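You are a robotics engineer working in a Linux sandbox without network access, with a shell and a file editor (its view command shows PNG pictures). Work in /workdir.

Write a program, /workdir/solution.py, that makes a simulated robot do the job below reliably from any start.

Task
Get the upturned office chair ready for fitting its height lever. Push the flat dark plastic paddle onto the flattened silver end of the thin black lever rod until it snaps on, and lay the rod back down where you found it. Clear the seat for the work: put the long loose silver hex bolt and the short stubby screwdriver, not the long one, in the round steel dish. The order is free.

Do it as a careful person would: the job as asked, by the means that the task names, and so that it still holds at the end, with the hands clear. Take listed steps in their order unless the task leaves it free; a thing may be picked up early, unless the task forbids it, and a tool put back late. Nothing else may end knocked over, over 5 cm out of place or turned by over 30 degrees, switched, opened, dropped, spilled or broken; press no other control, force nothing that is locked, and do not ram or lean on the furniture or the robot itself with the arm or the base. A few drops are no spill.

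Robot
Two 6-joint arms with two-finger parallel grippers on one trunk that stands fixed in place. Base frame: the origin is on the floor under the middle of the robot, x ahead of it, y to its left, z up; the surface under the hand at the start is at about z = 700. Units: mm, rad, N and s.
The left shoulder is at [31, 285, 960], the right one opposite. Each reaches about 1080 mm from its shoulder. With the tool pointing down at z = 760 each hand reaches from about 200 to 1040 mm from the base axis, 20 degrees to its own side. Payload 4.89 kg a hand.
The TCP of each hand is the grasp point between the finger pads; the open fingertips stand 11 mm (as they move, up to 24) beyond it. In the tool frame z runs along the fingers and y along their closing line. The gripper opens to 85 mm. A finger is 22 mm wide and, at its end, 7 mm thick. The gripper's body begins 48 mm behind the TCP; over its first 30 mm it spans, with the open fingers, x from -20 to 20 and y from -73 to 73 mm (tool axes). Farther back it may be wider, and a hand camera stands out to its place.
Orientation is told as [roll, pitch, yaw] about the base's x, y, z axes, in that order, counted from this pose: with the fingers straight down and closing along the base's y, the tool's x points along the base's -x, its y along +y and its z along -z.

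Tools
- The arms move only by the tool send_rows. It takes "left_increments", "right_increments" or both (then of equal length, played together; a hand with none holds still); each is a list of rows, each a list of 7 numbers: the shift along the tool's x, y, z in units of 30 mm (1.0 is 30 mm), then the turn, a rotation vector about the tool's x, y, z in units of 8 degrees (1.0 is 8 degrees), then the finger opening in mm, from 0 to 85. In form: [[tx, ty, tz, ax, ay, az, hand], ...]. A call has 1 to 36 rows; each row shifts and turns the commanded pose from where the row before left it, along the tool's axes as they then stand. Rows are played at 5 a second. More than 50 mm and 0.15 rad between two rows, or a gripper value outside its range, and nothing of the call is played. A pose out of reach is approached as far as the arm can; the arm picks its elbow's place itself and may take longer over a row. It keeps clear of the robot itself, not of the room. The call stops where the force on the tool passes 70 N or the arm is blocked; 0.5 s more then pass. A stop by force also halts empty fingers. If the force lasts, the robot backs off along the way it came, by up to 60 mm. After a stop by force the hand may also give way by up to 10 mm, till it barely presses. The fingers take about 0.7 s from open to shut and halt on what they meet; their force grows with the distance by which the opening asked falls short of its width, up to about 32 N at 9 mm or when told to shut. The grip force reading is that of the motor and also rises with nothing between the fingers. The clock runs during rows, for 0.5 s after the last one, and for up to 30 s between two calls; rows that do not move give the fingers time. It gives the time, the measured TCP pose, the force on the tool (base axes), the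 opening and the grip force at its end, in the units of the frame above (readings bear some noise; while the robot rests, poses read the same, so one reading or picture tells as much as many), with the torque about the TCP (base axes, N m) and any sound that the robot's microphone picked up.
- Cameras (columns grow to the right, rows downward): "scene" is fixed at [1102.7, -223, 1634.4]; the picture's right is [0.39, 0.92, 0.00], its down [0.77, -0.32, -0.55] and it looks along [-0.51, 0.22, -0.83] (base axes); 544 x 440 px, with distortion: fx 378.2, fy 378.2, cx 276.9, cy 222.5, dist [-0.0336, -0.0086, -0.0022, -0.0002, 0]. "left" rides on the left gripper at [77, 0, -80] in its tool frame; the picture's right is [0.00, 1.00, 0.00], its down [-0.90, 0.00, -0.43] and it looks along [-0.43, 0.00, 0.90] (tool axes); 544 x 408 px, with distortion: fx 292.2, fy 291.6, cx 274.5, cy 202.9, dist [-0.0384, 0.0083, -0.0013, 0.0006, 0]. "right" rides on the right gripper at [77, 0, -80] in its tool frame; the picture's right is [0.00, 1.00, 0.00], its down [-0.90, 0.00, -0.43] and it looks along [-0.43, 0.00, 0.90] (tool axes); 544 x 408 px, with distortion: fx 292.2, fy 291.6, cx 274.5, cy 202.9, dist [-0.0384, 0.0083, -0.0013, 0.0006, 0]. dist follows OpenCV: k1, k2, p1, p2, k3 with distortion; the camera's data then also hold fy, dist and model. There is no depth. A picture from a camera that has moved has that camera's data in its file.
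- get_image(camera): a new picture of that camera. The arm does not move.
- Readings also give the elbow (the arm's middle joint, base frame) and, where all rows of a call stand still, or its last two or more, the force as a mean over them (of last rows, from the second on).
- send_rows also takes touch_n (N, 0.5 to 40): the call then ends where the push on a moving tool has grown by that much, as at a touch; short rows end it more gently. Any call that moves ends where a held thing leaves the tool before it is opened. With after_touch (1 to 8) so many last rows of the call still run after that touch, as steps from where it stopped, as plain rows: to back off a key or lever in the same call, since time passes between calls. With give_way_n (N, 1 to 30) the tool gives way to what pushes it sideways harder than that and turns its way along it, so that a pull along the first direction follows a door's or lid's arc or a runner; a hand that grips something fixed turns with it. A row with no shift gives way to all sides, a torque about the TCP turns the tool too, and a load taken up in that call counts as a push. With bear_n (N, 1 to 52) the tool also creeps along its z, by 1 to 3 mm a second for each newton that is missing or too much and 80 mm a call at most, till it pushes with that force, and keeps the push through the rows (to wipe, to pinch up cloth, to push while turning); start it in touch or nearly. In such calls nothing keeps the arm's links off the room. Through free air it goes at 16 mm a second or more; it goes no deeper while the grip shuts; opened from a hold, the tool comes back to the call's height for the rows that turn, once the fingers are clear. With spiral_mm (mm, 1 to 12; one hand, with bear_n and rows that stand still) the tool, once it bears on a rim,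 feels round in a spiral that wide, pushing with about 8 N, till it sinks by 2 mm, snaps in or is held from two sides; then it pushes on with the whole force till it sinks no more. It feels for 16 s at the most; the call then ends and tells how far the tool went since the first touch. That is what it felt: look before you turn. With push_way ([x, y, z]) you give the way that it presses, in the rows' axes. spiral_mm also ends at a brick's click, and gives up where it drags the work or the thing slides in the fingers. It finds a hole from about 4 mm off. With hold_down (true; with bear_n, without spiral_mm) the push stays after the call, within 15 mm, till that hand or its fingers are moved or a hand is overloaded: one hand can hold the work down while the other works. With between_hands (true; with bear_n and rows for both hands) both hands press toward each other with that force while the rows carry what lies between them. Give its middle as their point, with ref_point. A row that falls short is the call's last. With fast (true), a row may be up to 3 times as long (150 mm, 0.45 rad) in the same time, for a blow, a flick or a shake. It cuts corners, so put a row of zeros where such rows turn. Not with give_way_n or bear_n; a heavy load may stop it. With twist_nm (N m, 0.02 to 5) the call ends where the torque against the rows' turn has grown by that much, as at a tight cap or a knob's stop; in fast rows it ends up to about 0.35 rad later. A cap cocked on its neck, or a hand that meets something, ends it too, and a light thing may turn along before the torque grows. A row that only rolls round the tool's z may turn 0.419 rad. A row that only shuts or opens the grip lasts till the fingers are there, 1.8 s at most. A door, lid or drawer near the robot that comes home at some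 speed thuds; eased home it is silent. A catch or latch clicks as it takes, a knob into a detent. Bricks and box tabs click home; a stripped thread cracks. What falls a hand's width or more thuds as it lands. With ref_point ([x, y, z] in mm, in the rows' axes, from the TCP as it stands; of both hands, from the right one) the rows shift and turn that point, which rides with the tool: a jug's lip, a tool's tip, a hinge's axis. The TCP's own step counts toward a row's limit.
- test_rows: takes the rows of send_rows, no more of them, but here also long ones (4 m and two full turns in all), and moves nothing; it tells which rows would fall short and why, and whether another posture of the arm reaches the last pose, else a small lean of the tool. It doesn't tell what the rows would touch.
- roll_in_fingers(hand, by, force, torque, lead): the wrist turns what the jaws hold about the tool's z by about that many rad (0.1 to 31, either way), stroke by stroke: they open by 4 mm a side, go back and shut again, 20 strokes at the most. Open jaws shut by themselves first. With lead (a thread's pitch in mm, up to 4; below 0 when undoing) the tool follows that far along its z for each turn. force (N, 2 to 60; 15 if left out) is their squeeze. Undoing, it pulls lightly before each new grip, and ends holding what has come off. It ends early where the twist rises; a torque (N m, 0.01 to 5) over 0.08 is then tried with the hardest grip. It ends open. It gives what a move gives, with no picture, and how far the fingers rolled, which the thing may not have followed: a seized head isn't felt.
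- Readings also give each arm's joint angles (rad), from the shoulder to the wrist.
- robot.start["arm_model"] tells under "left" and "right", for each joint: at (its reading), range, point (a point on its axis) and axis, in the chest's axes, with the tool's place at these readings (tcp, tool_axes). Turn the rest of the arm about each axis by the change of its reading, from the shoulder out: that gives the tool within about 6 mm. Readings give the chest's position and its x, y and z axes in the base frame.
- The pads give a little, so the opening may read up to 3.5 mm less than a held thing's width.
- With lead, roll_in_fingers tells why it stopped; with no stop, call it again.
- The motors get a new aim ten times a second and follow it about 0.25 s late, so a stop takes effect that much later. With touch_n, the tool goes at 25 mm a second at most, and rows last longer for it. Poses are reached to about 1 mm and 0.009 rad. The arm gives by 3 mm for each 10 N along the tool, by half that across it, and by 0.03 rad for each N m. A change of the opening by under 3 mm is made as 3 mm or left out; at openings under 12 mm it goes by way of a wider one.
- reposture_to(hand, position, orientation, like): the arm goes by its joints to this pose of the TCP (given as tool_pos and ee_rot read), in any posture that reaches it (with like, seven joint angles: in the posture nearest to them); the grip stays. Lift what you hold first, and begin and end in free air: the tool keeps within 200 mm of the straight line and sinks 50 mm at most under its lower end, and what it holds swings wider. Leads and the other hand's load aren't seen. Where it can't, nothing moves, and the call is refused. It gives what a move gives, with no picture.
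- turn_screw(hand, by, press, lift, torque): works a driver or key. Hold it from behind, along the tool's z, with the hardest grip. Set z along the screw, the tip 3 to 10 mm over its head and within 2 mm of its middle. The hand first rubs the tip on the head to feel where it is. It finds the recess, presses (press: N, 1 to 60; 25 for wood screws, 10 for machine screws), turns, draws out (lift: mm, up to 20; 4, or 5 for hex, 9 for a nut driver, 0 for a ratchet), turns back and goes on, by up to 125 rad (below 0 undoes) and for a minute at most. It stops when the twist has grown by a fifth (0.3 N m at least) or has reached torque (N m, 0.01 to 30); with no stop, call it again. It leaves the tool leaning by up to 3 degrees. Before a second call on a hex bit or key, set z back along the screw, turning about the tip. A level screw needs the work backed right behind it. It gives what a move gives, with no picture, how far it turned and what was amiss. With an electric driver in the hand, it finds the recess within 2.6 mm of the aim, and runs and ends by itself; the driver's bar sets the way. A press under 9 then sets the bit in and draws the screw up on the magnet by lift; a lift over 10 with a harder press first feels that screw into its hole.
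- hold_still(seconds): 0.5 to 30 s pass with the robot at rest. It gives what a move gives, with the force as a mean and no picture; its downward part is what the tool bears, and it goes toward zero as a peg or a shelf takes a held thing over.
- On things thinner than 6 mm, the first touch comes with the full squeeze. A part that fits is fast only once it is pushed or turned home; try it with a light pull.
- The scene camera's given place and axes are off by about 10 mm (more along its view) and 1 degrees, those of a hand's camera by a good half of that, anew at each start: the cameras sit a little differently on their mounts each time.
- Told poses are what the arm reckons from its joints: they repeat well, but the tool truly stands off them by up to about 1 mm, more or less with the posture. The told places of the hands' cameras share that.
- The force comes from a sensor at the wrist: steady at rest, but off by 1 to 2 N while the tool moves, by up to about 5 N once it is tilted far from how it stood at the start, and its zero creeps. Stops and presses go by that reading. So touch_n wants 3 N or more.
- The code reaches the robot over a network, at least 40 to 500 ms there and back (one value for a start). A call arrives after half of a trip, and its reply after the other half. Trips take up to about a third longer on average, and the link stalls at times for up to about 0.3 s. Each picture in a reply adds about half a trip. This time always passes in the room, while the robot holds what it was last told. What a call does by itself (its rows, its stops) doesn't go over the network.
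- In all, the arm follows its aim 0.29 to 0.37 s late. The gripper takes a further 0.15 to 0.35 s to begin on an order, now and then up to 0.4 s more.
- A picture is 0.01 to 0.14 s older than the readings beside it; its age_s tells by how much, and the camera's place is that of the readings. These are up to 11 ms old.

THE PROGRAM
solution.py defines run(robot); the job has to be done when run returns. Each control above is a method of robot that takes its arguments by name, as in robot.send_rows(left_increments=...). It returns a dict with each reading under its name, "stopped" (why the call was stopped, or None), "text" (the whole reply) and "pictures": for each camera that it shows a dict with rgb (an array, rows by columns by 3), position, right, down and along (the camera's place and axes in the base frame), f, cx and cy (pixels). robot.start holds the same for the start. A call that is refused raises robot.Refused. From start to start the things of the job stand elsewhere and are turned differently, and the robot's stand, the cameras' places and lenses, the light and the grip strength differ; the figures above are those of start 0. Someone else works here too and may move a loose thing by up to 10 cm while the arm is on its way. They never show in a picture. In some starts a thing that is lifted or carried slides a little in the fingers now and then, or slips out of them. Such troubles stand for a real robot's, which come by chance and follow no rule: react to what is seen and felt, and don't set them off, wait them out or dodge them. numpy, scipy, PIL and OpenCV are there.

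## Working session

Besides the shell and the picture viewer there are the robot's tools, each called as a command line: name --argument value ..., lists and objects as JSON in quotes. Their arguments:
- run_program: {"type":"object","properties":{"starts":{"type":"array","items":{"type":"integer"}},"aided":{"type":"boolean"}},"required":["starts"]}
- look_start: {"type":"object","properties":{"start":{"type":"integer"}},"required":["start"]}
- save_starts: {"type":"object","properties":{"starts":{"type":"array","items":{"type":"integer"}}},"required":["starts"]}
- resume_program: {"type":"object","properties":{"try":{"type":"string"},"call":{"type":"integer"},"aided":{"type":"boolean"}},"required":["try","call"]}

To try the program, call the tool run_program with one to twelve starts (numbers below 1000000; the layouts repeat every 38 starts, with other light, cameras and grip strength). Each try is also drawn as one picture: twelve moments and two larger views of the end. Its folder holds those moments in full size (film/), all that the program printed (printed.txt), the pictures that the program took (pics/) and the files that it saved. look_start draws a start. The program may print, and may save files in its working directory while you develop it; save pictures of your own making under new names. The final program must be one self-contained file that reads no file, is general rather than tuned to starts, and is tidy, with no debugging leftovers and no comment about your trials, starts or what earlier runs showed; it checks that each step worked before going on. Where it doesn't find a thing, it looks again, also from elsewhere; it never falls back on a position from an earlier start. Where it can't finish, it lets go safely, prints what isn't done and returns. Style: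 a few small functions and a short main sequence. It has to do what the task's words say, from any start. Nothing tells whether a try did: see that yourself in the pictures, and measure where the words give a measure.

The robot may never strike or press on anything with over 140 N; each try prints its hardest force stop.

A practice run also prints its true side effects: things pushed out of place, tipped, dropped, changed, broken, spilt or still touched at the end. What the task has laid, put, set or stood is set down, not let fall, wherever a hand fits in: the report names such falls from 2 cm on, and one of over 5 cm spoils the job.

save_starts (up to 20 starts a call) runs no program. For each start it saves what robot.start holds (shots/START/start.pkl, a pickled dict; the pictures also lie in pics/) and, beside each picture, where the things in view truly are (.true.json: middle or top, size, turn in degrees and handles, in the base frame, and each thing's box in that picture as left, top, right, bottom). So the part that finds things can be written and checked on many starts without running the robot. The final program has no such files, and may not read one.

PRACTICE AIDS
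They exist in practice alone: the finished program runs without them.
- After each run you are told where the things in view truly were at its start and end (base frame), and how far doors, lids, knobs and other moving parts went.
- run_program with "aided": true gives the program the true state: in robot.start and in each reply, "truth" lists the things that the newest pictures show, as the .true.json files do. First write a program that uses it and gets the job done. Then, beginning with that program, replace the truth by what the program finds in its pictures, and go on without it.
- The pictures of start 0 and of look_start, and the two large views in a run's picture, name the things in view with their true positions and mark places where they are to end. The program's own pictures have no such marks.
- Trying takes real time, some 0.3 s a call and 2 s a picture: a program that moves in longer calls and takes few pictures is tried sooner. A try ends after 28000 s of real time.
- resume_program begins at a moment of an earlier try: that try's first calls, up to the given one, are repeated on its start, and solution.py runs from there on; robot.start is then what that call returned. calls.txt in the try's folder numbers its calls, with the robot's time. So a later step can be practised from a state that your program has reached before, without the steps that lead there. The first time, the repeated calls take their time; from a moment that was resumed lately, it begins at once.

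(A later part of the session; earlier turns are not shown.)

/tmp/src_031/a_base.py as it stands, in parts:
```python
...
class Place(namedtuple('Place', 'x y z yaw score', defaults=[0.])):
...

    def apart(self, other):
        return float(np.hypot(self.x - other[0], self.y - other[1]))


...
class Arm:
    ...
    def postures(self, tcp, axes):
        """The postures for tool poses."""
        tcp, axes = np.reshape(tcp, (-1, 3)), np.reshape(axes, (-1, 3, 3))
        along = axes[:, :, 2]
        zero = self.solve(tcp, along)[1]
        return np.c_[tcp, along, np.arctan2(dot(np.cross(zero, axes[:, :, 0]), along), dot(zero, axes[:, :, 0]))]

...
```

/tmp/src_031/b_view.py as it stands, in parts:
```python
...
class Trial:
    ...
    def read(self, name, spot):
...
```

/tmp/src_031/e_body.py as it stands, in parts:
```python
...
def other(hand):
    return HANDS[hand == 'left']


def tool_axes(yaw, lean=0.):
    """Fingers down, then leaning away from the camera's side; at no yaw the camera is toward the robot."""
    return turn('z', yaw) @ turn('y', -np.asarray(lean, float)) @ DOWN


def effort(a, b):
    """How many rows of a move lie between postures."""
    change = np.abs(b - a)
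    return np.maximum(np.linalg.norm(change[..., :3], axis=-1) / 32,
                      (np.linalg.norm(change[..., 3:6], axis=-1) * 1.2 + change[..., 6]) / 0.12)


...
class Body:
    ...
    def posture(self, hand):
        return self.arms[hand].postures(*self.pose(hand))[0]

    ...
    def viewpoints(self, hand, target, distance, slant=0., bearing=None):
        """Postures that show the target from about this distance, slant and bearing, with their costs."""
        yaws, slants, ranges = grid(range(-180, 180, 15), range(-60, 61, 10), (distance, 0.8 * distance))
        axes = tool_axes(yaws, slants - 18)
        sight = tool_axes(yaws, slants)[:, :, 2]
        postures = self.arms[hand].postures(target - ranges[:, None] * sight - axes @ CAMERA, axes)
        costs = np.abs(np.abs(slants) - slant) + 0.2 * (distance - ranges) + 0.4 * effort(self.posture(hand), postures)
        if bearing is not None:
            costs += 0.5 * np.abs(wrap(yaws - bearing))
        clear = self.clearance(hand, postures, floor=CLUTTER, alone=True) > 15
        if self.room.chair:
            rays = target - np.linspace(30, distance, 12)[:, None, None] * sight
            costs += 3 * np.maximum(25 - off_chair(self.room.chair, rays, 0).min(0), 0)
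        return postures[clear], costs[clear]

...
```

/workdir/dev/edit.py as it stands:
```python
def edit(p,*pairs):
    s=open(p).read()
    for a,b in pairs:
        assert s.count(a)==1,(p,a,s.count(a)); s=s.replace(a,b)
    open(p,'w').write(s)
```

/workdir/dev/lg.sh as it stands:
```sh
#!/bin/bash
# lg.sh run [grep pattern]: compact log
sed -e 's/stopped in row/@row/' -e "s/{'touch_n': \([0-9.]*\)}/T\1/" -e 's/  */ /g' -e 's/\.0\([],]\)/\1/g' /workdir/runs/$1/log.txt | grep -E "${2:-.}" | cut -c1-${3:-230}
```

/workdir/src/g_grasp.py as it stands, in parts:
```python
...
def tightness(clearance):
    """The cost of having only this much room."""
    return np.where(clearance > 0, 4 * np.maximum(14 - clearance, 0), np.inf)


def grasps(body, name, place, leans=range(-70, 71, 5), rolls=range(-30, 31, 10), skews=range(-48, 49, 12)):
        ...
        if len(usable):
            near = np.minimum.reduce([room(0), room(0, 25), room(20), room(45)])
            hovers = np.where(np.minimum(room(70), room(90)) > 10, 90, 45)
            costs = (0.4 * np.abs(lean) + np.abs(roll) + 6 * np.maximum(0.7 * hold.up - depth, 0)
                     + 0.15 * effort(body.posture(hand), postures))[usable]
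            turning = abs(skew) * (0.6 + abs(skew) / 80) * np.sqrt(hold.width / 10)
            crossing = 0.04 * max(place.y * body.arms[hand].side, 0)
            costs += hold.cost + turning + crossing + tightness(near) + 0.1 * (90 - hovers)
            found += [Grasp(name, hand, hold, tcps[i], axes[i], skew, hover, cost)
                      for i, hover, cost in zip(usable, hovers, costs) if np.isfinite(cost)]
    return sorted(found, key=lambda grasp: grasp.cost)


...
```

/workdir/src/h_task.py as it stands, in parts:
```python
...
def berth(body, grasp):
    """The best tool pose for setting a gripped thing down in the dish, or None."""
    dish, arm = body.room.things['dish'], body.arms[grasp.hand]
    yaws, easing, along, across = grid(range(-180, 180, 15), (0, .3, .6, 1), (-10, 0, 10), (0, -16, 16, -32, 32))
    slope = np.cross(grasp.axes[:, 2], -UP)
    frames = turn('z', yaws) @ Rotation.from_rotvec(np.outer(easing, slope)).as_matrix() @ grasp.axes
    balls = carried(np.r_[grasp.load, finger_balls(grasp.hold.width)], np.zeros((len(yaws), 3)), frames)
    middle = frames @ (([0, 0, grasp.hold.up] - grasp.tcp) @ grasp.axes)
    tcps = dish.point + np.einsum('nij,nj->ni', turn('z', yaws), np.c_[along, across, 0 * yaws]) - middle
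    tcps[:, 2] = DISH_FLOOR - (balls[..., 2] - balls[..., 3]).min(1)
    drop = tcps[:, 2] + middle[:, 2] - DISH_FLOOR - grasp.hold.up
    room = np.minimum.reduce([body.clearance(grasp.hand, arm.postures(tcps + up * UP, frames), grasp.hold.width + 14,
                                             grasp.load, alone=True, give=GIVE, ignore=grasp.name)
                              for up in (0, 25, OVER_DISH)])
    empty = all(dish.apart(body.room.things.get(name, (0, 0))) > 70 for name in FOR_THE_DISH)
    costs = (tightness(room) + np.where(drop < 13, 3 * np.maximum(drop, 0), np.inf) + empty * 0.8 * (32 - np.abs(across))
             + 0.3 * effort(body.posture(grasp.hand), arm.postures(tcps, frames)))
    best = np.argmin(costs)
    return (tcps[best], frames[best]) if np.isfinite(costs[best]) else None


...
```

```bash
cd /workdir; python3 - <<'E'
exec(open('dev/edit.py').read())
edit('src/h_task.py',("""    costs = (tightness(room) + np.where(drop < 13, 3 * np.maximum(drop, 0), np.inf) + empty * 0.8 * (32 - np.abs(across))
             + 0.3 * effort(body.posture(grasp.hand), arm.postures(tcps, frames)))""","""    costs = (tightness(room) + np.where(drop < 13, 3 * np.maximum(drop, 0), np.inf)
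             + empty * 0.8 * (32 - np.abs(across)) + 0.3 * effort(body.posture(grasp.hand), arm.postures(tcps, frames)))"""))
edit('src/g_grasp.py',("""skew, hover, cost)
                      for i, hover, cost in zip""","""skew, back, cost)
                      for i, back, cost in zip"""))
edit('src/a_base.py',("""    def apart(self, other):
        return float(np.hypot(self.x - other[0], self.y - other[1]))""","""    def apart(self, spot):
        return float(np.hypot(self.x - spot[0], self.y - spot[1]))"""))
edit('src/e_body.py',("sight = tool_axes(yaws, slants)[:, :, 2]","gaze = tool_axes(yaws, slants)[:, :, 2]"),("ranges[:, None] * sight","ranges[:, None] * gaze"),("[:, None, None] * sight","[:, None, None] * gaze"))
E
awk 'length>120 {print FILENAME": "FNR": "length}' src/*.py; dev/build.sh dbg
```

```text
1574 solution.py
```

run_program --starts '[147,148,149,150,151,152,153,154,155,156,157,158]'

```text
start 147: the program ran to its end; ended at 334 s after 140 calls; force stops 0; side effects: none; picture: runs/039_start147/film.png
truly, at the start (base frame, mm): height lever rod middle [536.0, -24.0, 708.0], turned -90.0 degrees; hex bolt middle [973.0, 406.0, 779.0], turned -120.0 degrees; steel parts dish middle [577.0, 162.0, 721.0], turned -37.0 degrees; stubby screwdriver middle [1022.0, 68.0, 786.0], turned 99.0 degrees; lever paddle middle [591.0, -200.0, 707.0], turned -90.0 degrees; sponge middle [745.0, -310.0, 716.0]; castor middle [843.0, 290.0, 1229.0], turned -90.0 degrees; third castor wheel middle [843.0, 287.0, 1245.0], turned to -0.0 degrees (shut 0.0, open 360.0); parts drawer middle [617.0, -370.0, 591.0], slid to 0.0 (shut 0.0, open 330.0)
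truly, at the end (base frame, mm): height lever rod middle [538.0, -25.0, 708.0], turned -90.0 degrees; hex bolt middle [592.0, 171.0, 723.0], turned -91.0 degrees; steel parts dish middle [577.0, 162.0, 721.0], turned -37.0 degrees; stubby screwdriver middle [568.0, 148.0, 730.0], turned -45.0 degrees
truly, parts that move: third castor wheel turns from 0 (shut) to 360 (open) degrees: -0 at the start, -0 to -0 on the way, -0 at the end; parts drawer slides from 0 (shut) to 330 (open) mm: 0 at the start, 0 to 0 on the way, 0 at the end; tool drawer slides from 0 (shut) to 330 (open) mm: 0 at the start, 0 to 0 on the way, 0 at the end; worn castor wheel turns from 0 (shut) to 360 (open) degrees: -0 at the start, -0 to -0 on the way, -0 at the end; lever keeper screw turns from 0 (shut) to 1080 (open) degrees: 0 at the start, 0 to 0 on the way, 0 at the end; keeper tab washer turns from 0 (shut) to 180 (open) degrees: -0 at the start, -0 to -0 on the way, -0 at the end; gas lift socket turns from 0 (shut) to 12 (open) degrees: -0 at the start, -0 to -0 on the way, -0 at the end; gas lift column slides from 0 (shut) to 100 (open) mm: 69.2 at the start, 69.2 to 69.4 on the way, 69.4 at the end

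start 148: the program ran to its end; ended at 341 s after 139 calls; force stops 0; side effects: none; picture: runs/039_start148/film.png
truly, at the start (base frame, mm): height lever rod middle [486.0, -74.0, 708.0], turned -90.0 degrees; hex bolt middle [849.0, 219.0, 779.0], turned -42.0 degrees; steel parts dish middle [596.0, 132.0, 721.0], turned 63.0 degrees; stubby screwdriver middle [965.0, -25.0, 786.0], turned 154.0 degrees; castor middle [793.0, 240.0, 1229.0], turned -90.0 degrees; third castor wheel middle [793.0, 237.0, 1245.0], turned to -0.0 degrees (shut 0.0, open 360.0); worn castor middle [891.0, -74.0, 1229.0], turned -90.0 degrees; worn castor wheel middle [891.0, -77.0, 1245.0], turned to -0.0 degrees (shut 0.0, open 360.0); near left plate screw middle [957.0, 246.0, 767.0], turned -75.0 degrees; lever paddle middle [541.0, -250.0, 707.0], turned -90.0 degrees; tilt tension knob middle [1035.0, 247.0, 864.0], turned to 720.0 degrees (shut 0.0, open 2160.0); sponge middle [695.0, -360.0, 716.0]; gas lift column middle [1058.0, 165.0, 1090.0], slid to 69.2 (shut 0.0, open 100.0); gas lift socket middle [1050.0, 193.0, 849.0], turned to -0.0 degrees (shut 0.0, open 12.0); five-star base middle [1058.0, 165.0, 1168.0], turned to -0.0 degrees (shut 0.0, open 360.0); lever keeper screw middle [1016.0, 136.0, 792.0], turned to 0.0 degrees (shut 0.0, open 1080.0)
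truly, at the end (base frame, mm): height lever rod middle [487.0, -75.0, 708.0], turned -90.0 degrees; hex bolt middle [615.0, 137.0, 723.0], turned -47.0 degrees; steel parts dish middle [596.0, 132.0, 721.0], turned 63.0 degrees; stubby screwdriver middle [590.0, 127.0, 730.0], turned 45.0 degrees
truly, parts that move: third castor wheel turns from 0 (shut) to 360 (open) degrees: -0 at the start, -0 to -0 on the way, 0 at the end; worn castor wheel turns from 0 (shut) to 360 (open) degrees: -0 at the start, -0 to -0 on the way, 0 at the end; tilt tension knob turns from 0 (shut) to 2160 (open) degrees: 720 at the start, 720 to 720 on the way, 720 at the end; gas lift column slides from 0 (shut) to 100 (open) mm: 69.2 at the start, 69.2 to 69.4 on the way, 69.4 at the end; gas lift socket turns from 0 (shut) to 12 (open) degrees: -0 at the start, -0 to -0 on the way, -0 at the end; five-star base turns from 0 (shut) to 360 (open) degrees: -0 at the start, -0 to -0 on the way, -0 at the end; lever keeper screw turns from 0 (shut) to 1080 (open) degrees: 0 at the start, 0 to 0 on the way, 0 at the end; tool drawer slides from 0 (shut) to 330 (open) mm: 0 at the start, 0 to 0 on the way, 0 at the end

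start 149: the program ran to its end; ended at 575 s after 264 calls; force stops 0; side effects: none; picture: runs/039_start149/film.png
truly, at the start (base frame, mm): height lever rod middle [486.0, -74.0, 708.0], turned -90.0 degrees; hex bolt middle [952.0, 75.0, 779.0], turned -111.0 degrees; steel parts dish middle [490.0, 297.0, 721.0], turned -170.0 degrees; stubby screwdriver middle [929.0, -11.0, 786.0], turned -5.0 degrees; castor middle [793.0, 240.0, 1229.0], turned -90.0 degrees; third castor wheel middle [793.0, 237.0, 1245.0], turned to -0.0 degrees (shut 0.0, open 360.0); sponge middle [695.0, -360.0, 716.0]; lever paddle middle [541.0, -250.0, 707.0], turned -90.0 degrees; cross-head screwdriver middle [953.0, -244.0, 711.0], turned -22.0 degrees; worn castor middle [891.0, -74.0, 1229.0], turned -90.0 degrees; worn castor wheel middle [891.0, -77.0, 1245.0], turned to -0.0 degrees (shut 0.0, open 360.0)
truly, at the end (base frame, mm): height lever rod middle [487.0, -76.0, 708.0], turned -90.0 degrees; hex bolt middle [502.0, 283.0, 721.0], turned 11.0 degrees; steel parts dish middle [490.0, 297.0, 721.0], turned -170.0 degrees; stubby screwdriver middle [486.0, 316.0, 730.0], turned -134.0 degrees
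truly, parts that move: third castor wheel turns from 0 (shut) to 360 (open) degrees: -0 at the start, -0 to -0 on the way, 0 at the end; worn castor wheel turns from 0 (shut) to 360 (open) degrees: -0 at the start, -0 to -0 on the way, 0 at the end; tool drawer slides from 0 (shut) to 330 (open) mm: 0 at the start, 0 to 0 on the way, 0 at the end; tilt tension knob turns from 0 (shut) to 2160 (open) degrees: 720 at the start, 720 to 720 on the way, 720 at the end; gas lift socket turns from 0 (shut) to 12 (open) degrees: -0 at the start, -0 to -0 on the way, -0 at the end; gas lift column slides from 0 (shut) to 100 (open) mm: 69.2 at the start, 69.2 to 69.4 on the way, 69.4 at the end; keeper tab washer turns from 0 (shut) to 180 (open) degrees: -0 at the start, -0 to -0 on the way, -0 at the end; lever keeper screw turns from 0 (shut) to 1080 (open) degrees: 0 at the start, 0 to 0 on the way, 0 at the end

start 150: the program ran to its end; ended at 479 s after 193 calls; force stops 0; side effects: none; picture: runs/039_start150/film.png
truly, at the start (base frame, mm): height lever rod middle [536.0, -74.0, 708.0], turned -90.0 degrees; hex bolt middle [994.0, 352.0, 779.0], turned -168.0 degrees; steel parts dish middle [599.0, 288.0, 721.0], turned -31.0 degrees; stubby screwdriver middle [917.0, 150.0, 786.0], turned 171.0 degrees; sponge middle [745.0, -360.0, 716.0]; lever paddle middle [591.0, -250.0, 707.0], turned -90.0 degrees; castor middle [843.0, 240.0, 1229.0], turned -90.0 degrees; third castor wheel middle [843.0, 237.0, 1245.0], turned to -0.0 degrees (shut 0.0, open 360.0); cross-head screwdriver middle [1003.0, -244.0, 711.0], turned -22.0 degrees; worn castor middle [941.0, -74.0, 1229.0], turned -90.0 degrees; worn castor wheel middle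 [941.0, -77.0, 1245.0], turned to -0.0 degrees (shut 0.0, open 360.0); near left plate screw middle [1007.0, 246.0, 767.0], turned -75.0 degrees
truly, at the end (base frame, mm): height lever rod middle [535.0, -75.0, 708.0], turned -90.0 degrees; hex bolt middle [619.0, 282.0, 723.0], turned -137.0 degrees; steel parts dish middle [599.0, 288.0, 721.0], turned -31.0 degrees; stubby screwdriver middle [582.0, 291.0, 730.0], turned -105.0 degrees
truly, parts that move: third castor wheel turns from 0 (shut) to 360 (open) degrees: -0 at the start, -0 to -0 on the way, -0 at the end; worn castor wheel turns from 0 (shut) to 360 (open) degrees: -0 at the start, -0 to -0 on the way, 0 at the end; tool drawer slides from 0 (shut) to 330 (open) mm: 0 at the start, 0 to 0 on the way, 0 at the end; tilt tension knob turns from 0 (shut) to 2160 (open) degrees: 720 at the start, 720 to 720 on the way, 720 at the end; gas lift socket turns from 0 (shut) to 12 (open) degrees: -0 at the start, -0 to -0 on the way, -0 at the end; lever keeper screw turns from 0 (shut) to 1080 (open) degrees: 0 at the start, 0 to 0 on the way, 0 at the end; keeper tab washer turns from 0 (shut) to 180 (open) degrees: -0 at the start, -0 to -0 on the way, -0 at the end; gas lift column slides from 0 (shut) to 100 (open) mm: 69.2 at the start, 69.2 to 69.4 on the way, 69.4 at the end

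start 151: the program ran to its end; ended at 335 s after 139 calls; force stops 0; side effects: none; picture: runs/039_start151/film.png
truly, at the start (base frame, mm): height lever rod middle [586.0, -124.0, 708.0], turned -90.0 degrees; hex bolt middle [1004.0, 154.0, 779.0], turned 83.0 degrees; steel parts dish middle [712.0, 286.0, 721.0], turned -150.0 degrees; stubby screwdriver middle [984.0, 77.0, 786.0], turned 5.0 degrees; lever paddle middle [641.0, -300.0, 707.0], turned -90.0 degrees; sponge middle [795.0, -410.0, 716.0]; castor middle [893.0, 190.0, 1229.0], turned -90.0 degrees; third castor wheel middle [893.0, 187.0, 1245.0], turned to -0.0 degrees (shut 0.0, open 360.0)
truly, at the end (base frame, mm): height lever rod middle [587.0, -124.0, 708.0], turned -90.0 degrees; hex bolt middle [717.0, 265.0, 723.0], turned 164.0 degrees; steel parts dish middle [712.0, 286.0, 721.0], turned -150.0 degrees; stubby screwdriver middle [713.0, 305.0, 730.0], turned -150.0 degrees
truly, parts that move: third castor wheel turns from 0 (shut) to 360 (open) degrees: -0 at the start, -0 to -0 on the way, -0 at the end; tool drawer slides from 0 (shut) to 330 (open) mm: 0 at the start, 0 to 0 on the way, 0 at the end; worn castor wheel turns from 0 (shut) to 360 (open) degrees: -0 at the start, -0 to -0 on the way, -0 at the end; tilt tension knob turns from 0 (shut) to 2160 (open) degrees: 720 at the start, 720 to 720 on the way, 720 at the end; gas lift socket turns from 0 (shut) to 12 (open) degrees: -0 at the start, -0 to -0 on the way, -0 at the end; gas lift column slides from 0 (shut) to 100 (open) mm: 69.2 at the start, 69.2 to 69.4 on the way, 69.4 at the end; lever keeper screw turns from 0 (shut) to 1080 (open) degrees: 0 at the start, 0 to 0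 on the way, 0 at the end; keeper tab washer turns from 0 (shut) to 180 (open) degrees: -0 at the start, -0 to -0 on the way, -0 at the end

start 152: the program ran to its end; ended at 390 s after 151 calls; force stops 0; side effects: none; picture: runs/039_start152/film.png
truly, at the start (base frame, mm): height lever rod middle [386.0, -124.0, 708.0], turned -90.0 degrees; hex bolt middle [845.0, 163.0, 779.0], turned 5.0 degrees; steel parts dish middle [470.0, 249.0, 721.0], turned 42.0 degrees; stubby screwdriver middle [976.0, -78.0, 786.0], turned -105.0 degrees; castor middle [693.0, 190.0, 1229.0], turned -90.0 degrees; third castor wheel middle [693.0, 187.0, 1245.0], turned to -0.0 degrees (shut 0.0, open 360.0); worn castor middle [791.0, -124.0, 1229.0], turned -90.0 degrees; worn castor wheel middle [791.0, -127.0, 1245.0], turned to -0.0 degrees (shut 0.0, open 360.0); near left plate screw middle [857.0, 196.0, 767.0], turned -75.0 degrees; tilt tension knob middle [935.0, 197.0, 864.0], turned to 720.0 degrees (shut 0.0, open 2160.0); sponge middle [595.0, -410.0, 716.0]; gas lift column middle [958.0, 115.0, 1090.0], slid to 69.2 (shut 0.0, open 100.0); lever paddle middle [441.0, -300.0, 707.0], turned -90.0 degrees; gas lift socket middle [950.0, 143.0, 849.0], turned to -0.0 degrees (shut 0.0, open 12.0); five-star base middle [958.0, 115.0, 1168.0], turned to -0.0 degrees (shut 0.0, open 360.0); lever keeper screw middle [916.0, 86.0, 792.0], turned to 0.0 degrees (shut 0.0, open 1080.0)
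truly, at the end (base frame, mm): height lever rod middle [387.0, -126.0, 708.0], turned -90.0 degrees; hex bolt middle [488.0, 241.0, 723.0], turned 43.0 degrees; steel parts dish middle [470.0, 249.0, 721.0], turned 42.0 degrees; stubby screwdriver middle [454.0, 253.0, 730.0], turned -106.0 degrees; castor middle [693.0, 190.0, 1229.0], turned -90.0 degrees; third castor wheel middle [693.0, 187.0, 1245.0], turned to -0.0 degrees (shut 0.0, open 360.0)
truly, parts that move: third castor wheel turns from 0 (shut) to 360 (open) degrees: -0 at the start, -0 to -0 on the way, -0 at the end; worn castor wheel turns from 0 (shut) to 360 (open) degrees: -0 at the start, -0 to -0 on the way, 0 at the end; tilt tension knob turns from 0 (shut) to 2160 (open) degrees: 720 at the start, 720 to 720 on the way, 720 at the end; gas lift column slides from 0 (shut) to 100 (open) mm: 69.2 at the start, 69.2 to 69.4 on the way, 69.4 at the end; gas lift socket turns from 0 (shut) to 12 (open) degrees: -0 at the start, -0 to -0 on the way, -0 at the end; five-star base turns from 0 (shut) to 360 (open) degrees: -0 at the start, -0 to -0 on the way, -0 at the end; lever keeper screw turns from 0 (shut) to 1080 (open) degrees: 0 at the start, 0 to 0 on the way, 0 at the end; tool drawer slides from 0 (shut) to 330 (open) mm: 0 at the start, 0 to 0 on the way, 0 at the end

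start 153: the program ran to its end; ended at 317 s after 157 calls; force stops 0; side effects: none; picture: runs/039_start153/film.png
truly, at the start (base frame, mm): height lever rod middle [586.0, -124.0, 708.0], turned -90.0 degrees; hex bolt middle [973.0, 184.0, 779.0], turned 13.0 degrees; steel parts dish middle [617.0, 241.0, 721.0], turned -94.0 degrees; stubby screwdriver middle [970.0, 88.0, 786.0], turned 153.0 degrees; lever paddle middle [641.0, -300.0, 707.0], turned -90.0 degrees; sponge middle [795.0, -410.0, 716.0]; castor middle [893.0, 190.0, 1229.0], turned -90.0 degrees; third castor wheel middle [893.0, 187.0, 1245.0], turned to -0.0 degrees (shut 0.0, open 360.0); worn castor middle [991.0, -124.0, 1229.0], turned -90.0 degrees; worn castor wheel middle [991.0, -127.0, 1245.0], turned to -0.0 degrees (shut 0.0, open 360.0); cross-head screwdriver middle [1053.0, -294.0, 711.0], turned -22.0 degrees
truly, at the end (base frame, mm): height lever rod middle [588.0, -125.0, 708.0], turned -90.0 degrees; hex bolt middle [630.0, 226.0, 723.0], turned 13.0 degrees; steel parts dish middle [617.0, 241.0, 721.0], turned -94.0 degrees; stubby screwdriver middle [607.0, 253.0, 730.0], turned -135.0 degrees
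truly, parts that move: third castor wheel turns from 0 (shut) to 360 (open) degrees: -0 at the start, -0 to -0 on the way, 0 at the end; worn castor wheel turns from 0 (shut) to 360 (open) degrees: -0 at the start, -0 to -0 on the way, -0 at the end; tool drawer slides from 0 (shut) to 330 (open) mm: 0 at the start, 0 to 0 on the way, 0 at the end; tilt tension knob turns from 0 (shut) to 2160 (open) degrees: 720 at the start, 720 to 720 on the way, 720 at the end; gas lift socket turns from 0 (shut) to 12 (open) degrees: -0 at the start, -0 to -0 on the way, -0 at the end; lever keeper screw turns from 0 (shut) to 1080 (open) degrees: 0 at the start, 0 to 0 on the way, 0 at the end; five-star base turns from 0 (shut) to 360 (open) degrees: -0 at the start, -0 to -0 on the way, -0 at the end; keeper tab washer turns from 0 (shut) to 180 (open) degrees: -0 at the start, -0 to -0 on the way, -0 at the end

start 154: the program ran to its end; ended at 371 s after 160 calls; force stops 0; side effects: none; picture: runs/039_start154/film.png
truly, at the start (base frame, mm): height lever rod middle [486.0, -74.0, 708.0], turned -90.0 degrees; hex bolt middle [984.0, 353.0, 779.0], turned -50.0 degrees; steel parts dish middle [472.0, 306.0, 721.0], turned -81.0 degrees; stubby screwdriver middle [946.0, 112.0, 786.0], turned 147.0 degrees; sponge middle [695.0, -360.0, 716.0]; lever paddle middle [541.0, -250.0, 707.0], turned -90.0 degrees; cross-head screwdriver middle [953.0, -244.0, 711.0], turned -22.0 degrees; near left plate screw middle [957.0, 246.0, 767.0], turned -75.0 degrees
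truly, at the end (base frame, mm): height lever rod middle [487.0, -75.0, 708.0], turned -90.0 degrees; hex bolt middle [492.0, 309.0, 723.0], turned -121.0 degrees; steel parts dish middle [472.0, 306.0, 721.0], turned -81.0 degrees; stubby screwdriver middle [457.0, 306.0, 730.0], turned -90.0 degrees
truly, parts that move: third castor wheel turns from 0 (shut) to 360 (open) degrees: -0 at the start, -0 to -0 on the way, -0 at the end; tool drawer slides from 0 (shut) to 330 (open) mm: 0 at the start, 0 to 0 on the way, 0 at the end; worn castor wheel turns from 0 (shut) to 360 (open) degrees: -0 at the start, -0 to -0 on the way, -0 at the end; parts drawer slides from 0 (shut) to 330 (open) mm: 0 at the start, 0 to 0 on the way, 0 at the end; tilt tension knob turns from 0 (shut) to 2160 (open) degrees: 720 at the start, 720 to 720 on the way, 720 at the end; gas lift socket turns from 0 (shut) to 12 (open) degrees: -0 at the start, -0 to -0 on the way, -0 at the end; gas lift column slides from 0 (shut) to 100 (open) mm: 69.2 at the start, 69.2 to 69.4 on the way, 69.4 at the end; lever keeper screw turns from 0 (shut) to 1080 (open) degrees: 0 at the start, 0 to 0 on the way, 0 at the end

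start 155: the program ran to its end; ended at 343 s after 147 calls; force stops 0; side effects: none; picture: runs/039_start155/film.png
truly, at the start (base frame, mm): height lever rod middle [536.0, -24.0, 708.0], turned -90.0 degrees; hex bolt middle [880.0, 380.0, 779.0], turned -39.0 degrees; steel parts dish middle [619.0, 180.0, 721.0], turned -49.0 degrees; stubby screwdriver middle [1011.0, 167.0, 786.0], turned 38.0 degrees; lever paddle middle [591.0, -200.0, 707.0], turned -90.0 degrees; sponge middle [745.0, -310.0, 716.0]; castor middle [843.0, 290.0, 1229.0], turned -90.0 degrees; third castor wheel middle [843.0, 287.0, 1245.0], turned to -0.0 degrees (shut 0.0, open 360.0); worn castor middle [941.0, -24.0, 1229.0], turned -90.0 degrees; worn castor wheel middle [941.0, -27.0, 1245.0], turned to -0.0 degrees (shut 0.0, open 360.0); cross-head screwdriver middle [1003.0, -194.0, 711.0], turned -22.0 degrees
truly, at the end (base frame, mm): height lever rod middle [538.0, -26.0, 708.0], turned -90.0 degrees; hex bolt middle [632.0, 188.0, 723.0], turned -29.0 degrees; steel parts dish middle [619.0, 180.0, 721.0], turned -49.0 degrees; stubby screwdriver middle [613.0, 163.0, 730.0], turned 120.0 degrees
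truly, parts that move: third castor wheel turns from 0 (shut) to 360 (open) degrees: -0 at the start, -0 to -0 on the way, -0 at the end; worn castor wheel turns from 0 (shut) to 360 (open) degrees: -0 at the start, -0 to -0 on the way, -0 at the end; tool drawer slides from 0 (shut) to 330 (open) mm: 0 at the start, 0 to 0 on the way, 0 at the end; tilt tension knob turns from 0 (shut) to 2160 (open) degrees: 720 at the start, 720 to 720 on the way, 720 at the end; gas lift socket turns from 0 (shut) to 12 (open) degrees: -0 at the start, -0 to -0 on the way, -0 at the end; gas lift column slides from 0 (shut) to 100 (open) mm: 69.2 at the start, 69.2 to 69.4 on the way, 69.4 at the end; lever keeper screw turns from 0 (shut) to 1080 (open) degrees: 0 at the start, 0 to 0 on the way, 0 at the end; keeper tab washer turns from 0 (shut) to 180 (open) degrees: -0 at the start, -0 to -0 on the way, -0 at the end

start 156: the program ran to its end; ended at 292 s after 137 calls; force stops 0; side effects: none; picture: runs/039_start156/film.png
truly, at the start (base frame, mm): height lever rod middle [536.0, -74.0, 708.0], turned -90.0 degrees; hex bolt middle [946.0, 194.0, 779.0], turned 105.0 degrees; steel parts dish middle [527.0, 179.0, 721.0], turned 2.0 degrees; stubby screwdriver middle [964.0, 61.0, 786.0], turned -165.0 degrees; lever paddle middle [591.0, -250.0, 707.0], turned -90.0 degrees; castor middle [843.0, 240.0, 1229.0], turned -90.0 degrees; third castor wheel middle [843.0, 237.0, 1245.0], turned to -0.0 degrees (shut 0.0, open 360.0); sponge middle [745.0, -360.0, 716.0]; worn castor middle [941.0, -74.0, 1229.0], turned -90.0 degrees; worn castor wheel middle [941.0, -77.0, 1245.0], turned to -0.0 degrees (shut 0.0, open 360.0)
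truly, at the end (base frame, mm): height lever rod middle [538.0, -74.0, 708.0], turned -90.0 degrees; hex bolt middle [549.0, 174.0, 723.0], turned 104.0 degrees; steel parts dish middle [527.0, 179.0, 721.0], turned 2.0 degrees; stubby screwdriver middle [515.0, 168.0, 730.0], turned -60.0 degrees
truly, parts that move: third castor wheel turns from 0 (shut) to 360 (open) degrees: -0 at the start, -0 to -0 on the way, -0 at the end; worn castor wheel turns from 0 (shut) to 360 (open) degrees: -0 at the start, -0 to -0 on the way, -0 at the end; tool drawer slides from 0 (shut) to 330 (open) mm: 0 at the start, 0 to 0 on the way, 0 at the end; tilt tension knob turns from 0 (shut) to 2160 (open) degrees: 720 at the start, 720 to 720 on the way, 720 at the end; gas lift socket turns from 0 (shut) to 12 (open) degrees: -0 at the start, -0 to -0 on the way, -0 at the end; lever keeper screw turns from 0 (shut) to 1080 (open) degrees: 0 at the start, 0 to 0 on the way, 0 at the end; keeper tab washer turns from 0 (shut) to 180 (open) degrees: -0 at the start, -0 to -0 on the way, -0 at the end; five-star base turns from 0 (shut) to 360 (open) degrees: -0 at the start, -0 to -0 on the way, -0 at the end

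start 157: the program ran to its end; ended at 413 s after 164 calls; force stops 0; side effects: none; picture: runs/039_start157/film.png
truly, at the start (base frame, mm): height lever rod middle [486.0, -24.0, 708.0], turned -90.0 degrees; hex bolt middle [937.0, 251.0, 779.0], turned -28.0 degrees; steel parts dish middle [547.0, 376.0, 721.0], turned -56.0 degrees; stubby screwdriver middle [1046.0, 31.0, 786.0], turned -102.0 degrees; lever paddle middle [541.0, -200.0, 707.0], turned -90.0 degrees; castor middle [793.0, 290.0, 1229.0], turned -90.0 degrees; third castor wheel middle [793.0, 287.0, 1245.0], turned to -0.0 degrees (shut 0.0, open 360.0); sponge middle [695.0, -310.0, 716.0]; parts drawer middle [567.0, -370.0, 591.0], slid to 0.0 (shut 0.0, open 330.0)
truly, at the end (base frame, mm): height lever rod middle [487.0, -25.0, 708.0], turned -90.0 degrees; hex bolt middle [562.0, 365.0, 723.0], turned 13.0 degrees; steel parts dish middle [547.0, 376.0, 721.0], turned -56.0 degrees; stubby screwdriver middle [562.0, 387.0, 730.0], turned -39.0 degrees; castor middle [793.0, 290.0, 1229.0], turned -90.0 degrees
truly, parts that move: third castor wheel turns from 0 (shut) to 360 (open) degrees: -0 at the start, -0 to -0 on the way, -0 at the end; parts drawer slides from 0 (shut) to 330 (open) mm: 0 at the start, 0 to 0 on the way, 0 at the end; tool drawer slides from 0 (shut) to 330 (open) mm: 0 at the start, 0 to 0 on the way, 0 at the end; tilt tension knob turns from 0 (shut) to 2160 (open) degrees: 720 at the start, 720 to 720 on the way, 720 at the end; worn castor wheel turns from 0 (shut) to 360 (open) degrees: -0 at the start, -0 to -0 on the way, 0 at the end; gas lift socket turns from 0 (shut) to 12 (open) degrees: -0 at the start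, -0 to -0 on the way, -0 at the end; gas lift column slides from 0 (shut) to 100 (open) mm: 69.2 at the start, 69.2 to 69.4 on the way, 69.4 at the end; keeper tab washer turns from 0 (shut) to 180 (open) degrees: -0 at the start, -0 to -0 on the way, -0 at the end

start 158: the program ran to its end; ended at 377 s after 148 calls; force stops 0; side effects: none; picture: runs/039_start158/film.png
truly, at the start (base frame, mm): height lever rod middle [336.0, -174.0, 708.0], turned -90.0 degrees; hex bolt middle [752.0, 168.0, 779.0], turned 38.0 degrees; steel parts dish middle [361.0, 96.0, 721.0], turned 143.0 degrees; stubby screwdriver middle [961.0, -73.0, 786.0], turned 28.0 degrees; castor middle [642.0, 140.0, 1229.0], turned -90.0 degrees; third castor wheel middle [642.0, 137.0, 1245.0], turned to -0.0 degrees (shut 0.0, open 360.0); worn castor middle [741.0, -174.0, 1229.0], turned -90.0 degrees; worn castor wheel middle [741.0, -177.0, 1245.0], turned to -0.0 degrees (shut 0.0, open 360.0); gas lift column middle [908.0, 65.0, 1090.0], slid to 69.2 (shut 0.0, open 100.0); near left plate screw middle [807.0, 146.0, 767.0], turned -75.0 degrees; five-star base middle [908.0, 65.0, 1168.0], turned to -0.0 degrees (shut 0.0, open 360.0); tilt tension knob middle [885.0, 147.0, 864.0], turned to 720.0 degrees (shut 0.0, open 2160.0); cross-head screwdriver middle [803.0, -344.0, 711.0], turned -22.0 degrees; sponge middle [545.0, -460.0, 716.0]; gas lift socket middle [900.0, 93.0, 849.0], turned to -0.0 degrees (shut 0.0, open 12.0); lever keeper screw middle [866.0, 36.0, 792.0], turned to 0.0 degrees (shut 0.0, open 1080.0)
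truly, at the end (base frame, mm): height lever rod middle [338.0, -176.0, 708.0], turned -90.0 degrees; hex bolt middle [380.0, 94.0, 723.0], turned 59.0 degrees; steel parts dish middle [361.0, 96.0, 721.0], turned 143.0 degrees; stubby screwdriver middle [347.0, 106.0, 730.0], turned -91.0 degrees; castor middle [642.0, 140.0, 1229.0], turned -90.0 degrees; third castor wheel middle [642.0, 137.0, 1245.0], turned to 0.0 degrees (shut 0.0, open 360.0)
truly, parts that move: third castor wheel turns from 0 (shut) to 360 (open) degrees: -0 at the start, -0 to -0 on the way, 0 at the end; worn castor wheel turns from 0 (shut) to 360 (open) degrees: -0 at the start, -0 to -0 on the way, 0 at the end; gas lift column slides from 0 (shut) to 100 (open) mm: 69.2 at the start, 69.2 to 69.4 on the way, 69.4 at the end; five-star base turns from 0 (shut) to 360 (open) degrees: -0 at the start, -0 to -0 on the way, -0 at the end; tilt tension knob turns from 0 (shut) to 2160 (open) degrees: 720 at the start, 720 to 720 on the way, 720 at the end; gas lift socket turns from 0 (shut) to 12 (open) degrees: -0 at the start, -0 to -0 on the way, -0 at the end; lever keeper screw turns from 0 (shut) to 1080 (open) degrees: 0 at the start, 0 to 0 on the way, 0 at the end; tool drawer slides from 0 (shut) to 330 (open) mm: 0 at the start, 0 to 0 on the way, 0 at the end
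```

```bash
cd /workdir; for r in runs/039_*; do echo "$(basename $r): snap=$(grep -c 'snap' $r/log.txt) $(grep PRINT $r/log.txt | cut -c7-90 | tr '\n' '|') $(grep -c SWEEP $r/log.txt) $(grep cpu $r/log.txt)"; done; ls runs/039_start147 runs/039_start147/film; cat runs/039_start149/printed.txt | head
```

```text
039_start147: snap=1 Done.| 0 cpu 20
039_start148: snap=1 Done.| 0 cpu 22
039_start149: snap=1 Trouble: the right hand did not arrive: stopped in row 13 (right hand): the held thi|Trouble: the paddle did not go on.|Trouble: the paddle did not go on.|Done.| 0 cpu 32
039_start150: snap=1 Trouble: the paddle did not go on.|Done.| 0 cpu 24
039_start151: snap=1 Done.| 0 cpu 20
039_start152: snap=1 Done.| 0 cpu 24
039_start153: snap=1 Trouble: the bolt does not sit between the fingers.|Done.| 0 cpu 23
039_start154: snap=1 Trouble: the left hand did not arrive: stopped in row 6 (left hand): the held thing |Done.| 0 cpu 25
039_start155: snap=1 Done.| 0 cpu 22
039_start156: snap=1 Done.| 0 cpu 21
039_start157: snap=1 Trouble: the left hand did not arrive: stopped in row 6 (left hand): the held thing |Done.| 0 cpu 24
039_start158: snap=1 Done.| 0 cpu 25
runs/039_start147:
calls.txt
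film
film.png
hull.pkl
log.txt
pics
printed.txt
solution.py
views.pkl

runs/039_start147/film:
00_0s.png
01_22s.png
02_44s.png
03_73s.png
04_92s.png
05_116s.png
06_140s.png
07_176s.png
08_210s.png
09_249s.png
10_298s.png
11_334s.png
```

View /workdir/runs/039_start149/film.png

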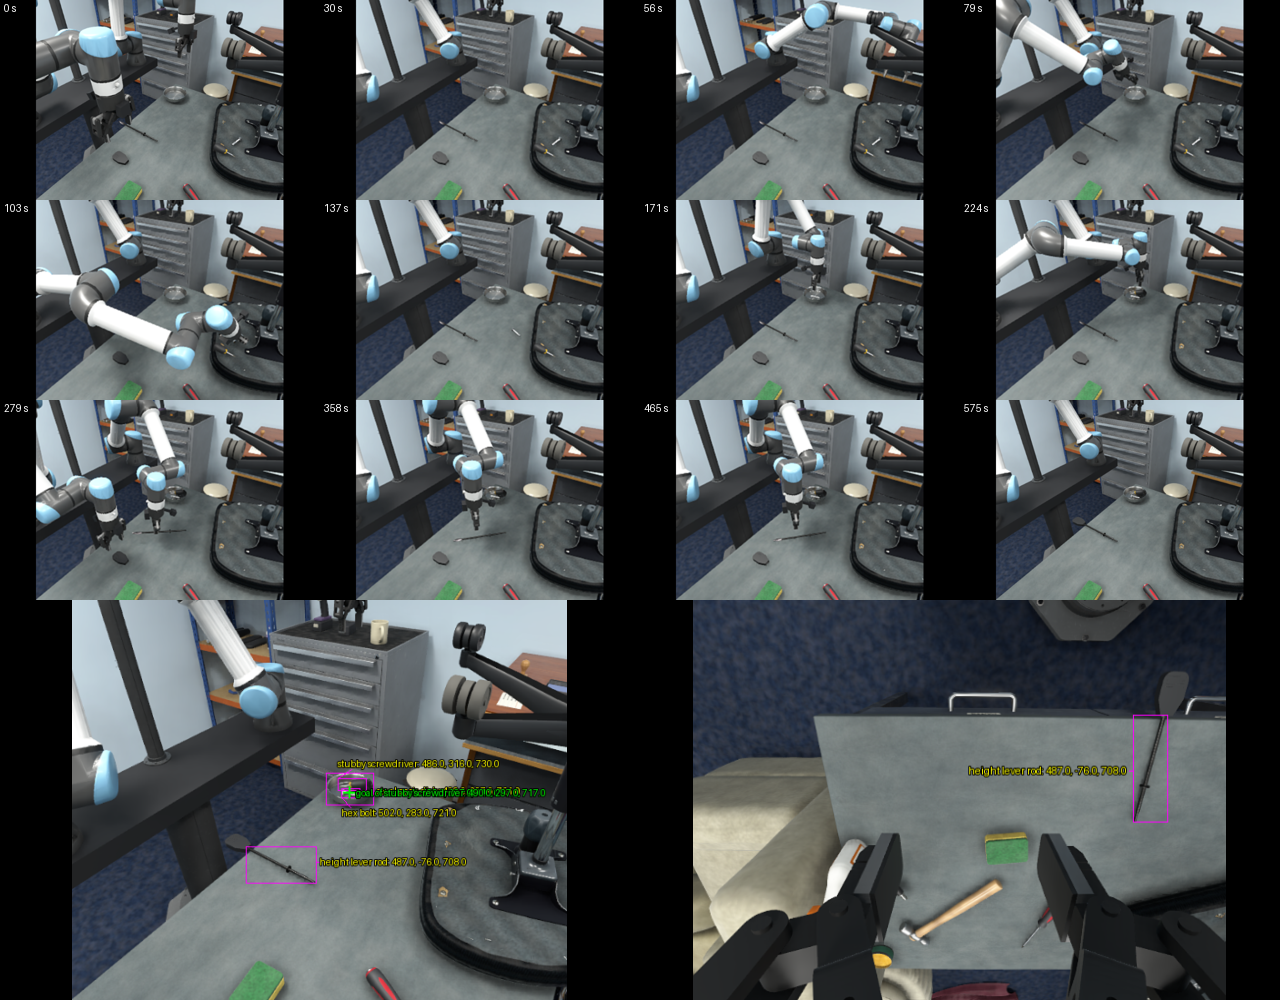

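```bash
cd /workdir; for r in 039_start149 039_start150; do dev/lg.sh $r 'PUSH|bear_n|PRINT|SET|T4|pushed|fast|sight paddle r130' 215; done; dev/lg.sh 039_start153 . 200 | grep -B8 -A6 'PRINT Trouble'
```

```text
PRINT Trouble: the right hand did not arrive: @row 13 (right hand): the held thing left the tool; the commanded pose is now the measured one.
#70 SET [506.7 285.3 740. ]
 #72 t164 left 25r T4.0 [507.5 285.9 740.1] F [-0.2 -0.2 0.7] gap 9.9 41.6 @row 12 (left hand): TOUCH
#95 SET [497.6 328.9 742.3]
 #97 t219 right 25r T4.0 [497.7 330.4 742.6] F [-0.1 0. 0.3] gap 31.7 41.9 @row 13 (right hand): TOUCH
 #111 sight paddle r130 (541.9,-251.6,700 y0.3 s0.77) 
#128 PUSH (515.7,-135.9,745 y44.6 s0.00)
 #130 t300 right 33r T4.0 [ 514.4 -135.1 761. ] F [-0.6 -0.7 -2.7] gap 46.4 41.1 
pushed False
fast False
PRINT Trouble: the paddle did not go on.
#145 SET [ 529.9 -251.7 723.3]
 #147 t324 right 25r T4.0 [ 529.6 -251. 731.8] F [0.8 0.8 1. ] gap 46.1 40.9 @row 6 (right hand): TOUCH
#153 SET [598.1 -54.9 726. ]
 #155 t340 left 25r T4.0 [598.4 -55.3 733.1] F [ 0.2 -0.5 -0.9] gap 8.0 41.5 @row 9 (left hand): TOUCH
 #163 sight paddle r130 (543,-250.5,700 y0.4 s0.77) 
#179 PUSH (515.7,-135.9,745 y44.6 s0.00)
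 #181 t394 right 33r T4.0 [ 479.5 -170. 761.6] F [-0.6 0.9 0. ] gap 46.1 41.7 @row 8 (right hand): TOUCH
 #183 t416 right 10r {'bear_n': 22, 'spiral_mm': 4} [ 533.8 -112.8 748.8] F [-0.9 -0.7 -2.3] gap 46.1 42.1 the right tool went since the first touch: [52.8, 55.3, -12.7]
pushed False
fast False
PRINT Trouble: the paddle did not go on.
#198 SET [ 531. -250.6 723.3]
 #200 t444 right 25r T4.0 [ 530.5 -251.1 724. ] F [-0.3 0.2 0.5] gap 46.1 42.1 @row 12 (right hand): TOUCH
#206 SET [597.5 -54.2 726. ]
 #208 t460 left 25r T4.0 [597.4 -54.1 732.9] F [ 0.3 -0.4 -0.9] gap 8.0 42.0 @row 7 (left hand): TOUCH
 #216 sight paddle r130 (543.6,-250.7,700 y-0.0 s0.77) 
#232 PUSH (515.7,-135.9,745 y44.6 s0.00)
 #234 t517 right 33r T4.0 [ 509.5 -141.7 760.5] F [-0.7 0.3 0. ] gap 46.1 41.1 @row 30 (right hand): TOUCH
 #236 t522 right 10r {'bear_n': 22, 'spiral_mm': 4} [ 516.2 -133.9 760.3] F [-0.8 -0.2 0. ] gap 46.1 41.2 the right tool went since the first touch: [5.2, 6.1, -0.3] heard: snap @row 10 (right hand): it sank and bea
pushed True
fast True
#243 SET [466.2 -75.5 726. ]
 #245 t541 left 25r T4.0 [465.9 -75.7 726.4] F [0.2 0.1 1. ] gap 8.0 41.4 @row 13 (left hand): TOUCH
PRINT Done.
#46 SET [614.9 278.1 742.2]
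 #48 t119 left 25r T4.0 [615.2 277.9 742.6] F [-0.1 0.1 1.1] gap 9.6 36.3 @row 14 (left hand): TOUCH
#69 SET [587. 308.9 740.1]
 #71 t173 left 25r T4.0 [586.9 309.7 746.4] F [0.6 1. 0.6] gap 31.6 36.0 @row 9 (left hand): TOUCH
 #85 sight paddle r130 (589.9,-250.3,700 y-0.3 s0.74) 
#102 PUSH (563.6,-135.5,745 y19.7 s0.00)
 #104 t256 right 33r T4.0 [ 517.5 -152.2 761.2] F [-0.3 0. -0.5] gap 46.0 36.9 @row 8 (right hand): TOUCH
 #106 t271 right 10r {'bear_n': 22, 'spiral_mm': 4} [ 536.9 -145. 742.6] F [-1. -0.8 0.4] gap 46.0 36.7 the right tool went since the first touch: [17.1, 6.5, -18.3] @row 10 (right hand): it sank and bears again, or
 #108 t282 right 10r {'bear_n': 25, 'spiral_mm': 4} [ 547.8 -141.2 748.6] F [-0.1 -0.9 0.1] gap 46.0 36.9 right hand out of reach, approached as far as the arm can: row 10 (row 10: the arm would meet the robot's bod
 #110 t296 right 10r {'bear_n': 28, 'spiral_mm': 4} [ 548. -141.2 748.9] F [-0.5 -1.2 0.1] gap 46.0 36.3 right hand out of reach, approached as far as the arm can: row 1, 2, 3, 4, 5, 6, 7, 8, 9, 10 (row 1: the arm w
pushed False
fast False
PRINT Trouble: the paddle did not go on.
#125 SET [ 577.9 -250.3 723.3]
 #127 t324 right 25r T4.0 [ 579.4 -249.7 734.3] F [0.8 0.2 1.2] gap 46.0 37.0 @row 5 (right hand): TOUCH
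#133 SET [673.8 -96. 727.5]
 #135 t343 left 25r T4.0 [673.7 -95.4 728.9] F [0.7 0.1 1.5] gap 7.9 36.6 @row 12 (left hand): TOUCH
 #143 sight paddle r130 (591.2,-250.4,700 y-0.1 s0.75) 
#159 PUSH (563.6,-135.5,745 y19.7 s0.00)
 #161 t407 right 33r T4.0 [ 556.9 -139.2 760.4] F [-1.1 0.1 -1. ] gap 46.0 36.6 @row 31 (right hand): TOUCH
 #163 t414 right 10r {'bear_n': 22, 'spiral_mm': 4} [ 565.5 -135.8 761.5] F [-1.5 -0.4 -1. ] gap 46.0 36.0 the right tool went since the first touch: [6.5, 2.7, 1] heard: snap @row 10 (right hand): it sank and bears
pushed True
fast True
#172 SET [515.1 -75.2 727.5]
 #174 t439 left 25r T4.0 [515.8 -74.9 726.9] F [0.1 0.6 0.9] gap 7.9 36.7 @row 13 (left hand): TOUCH
PRINT Done.
chair (1154.4,115.8,770 y16.6 s0.27) mounts [ 0.1 3.8 -9.6] [-3.9 5.4 -1.2]
 #29 sight dish r260 (435.8,-87,700 y0.0 s0.44) 
 #31 sight dish r260 (618.3,244.6,700 y0.0 s0.84) 
 #33 sight dish r130 (616.9,240,700 y0.0 s0.78) 
 #37 sight bolt r130 (974.4,185.7,770 y13.5 s0.81) 
#37 PICK bolt left tilt30 roll0 sk0 (1, 6.7, 10, 28, 0, 0.0) hv90 c18
 #39 still bolt True 
 #43 t86 left 3r [971.1 185.3 798.1] F [-0.4 -0.2 0.3] gap 0.0 32.4 
PRINT Trouble: the bolt does not sit between the fingers.
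#43 RECOVER
 #49 sight dish r130 (620,241.4,700 y0.0 s0.84) 
 #53 sight bolt r130 (1006.4,131.4,770 y-28.0 s0.82) 
 #57 sight bolt r130 (1005.7,131.6,770 y-25.8 s0.84) 
#57 PICK bolt left tilt30 roll0 sk-12 (1, 6.7, 10, 23.6, 0, 17.31303394769438) hv90 c49
 #59 still bolt True 
```

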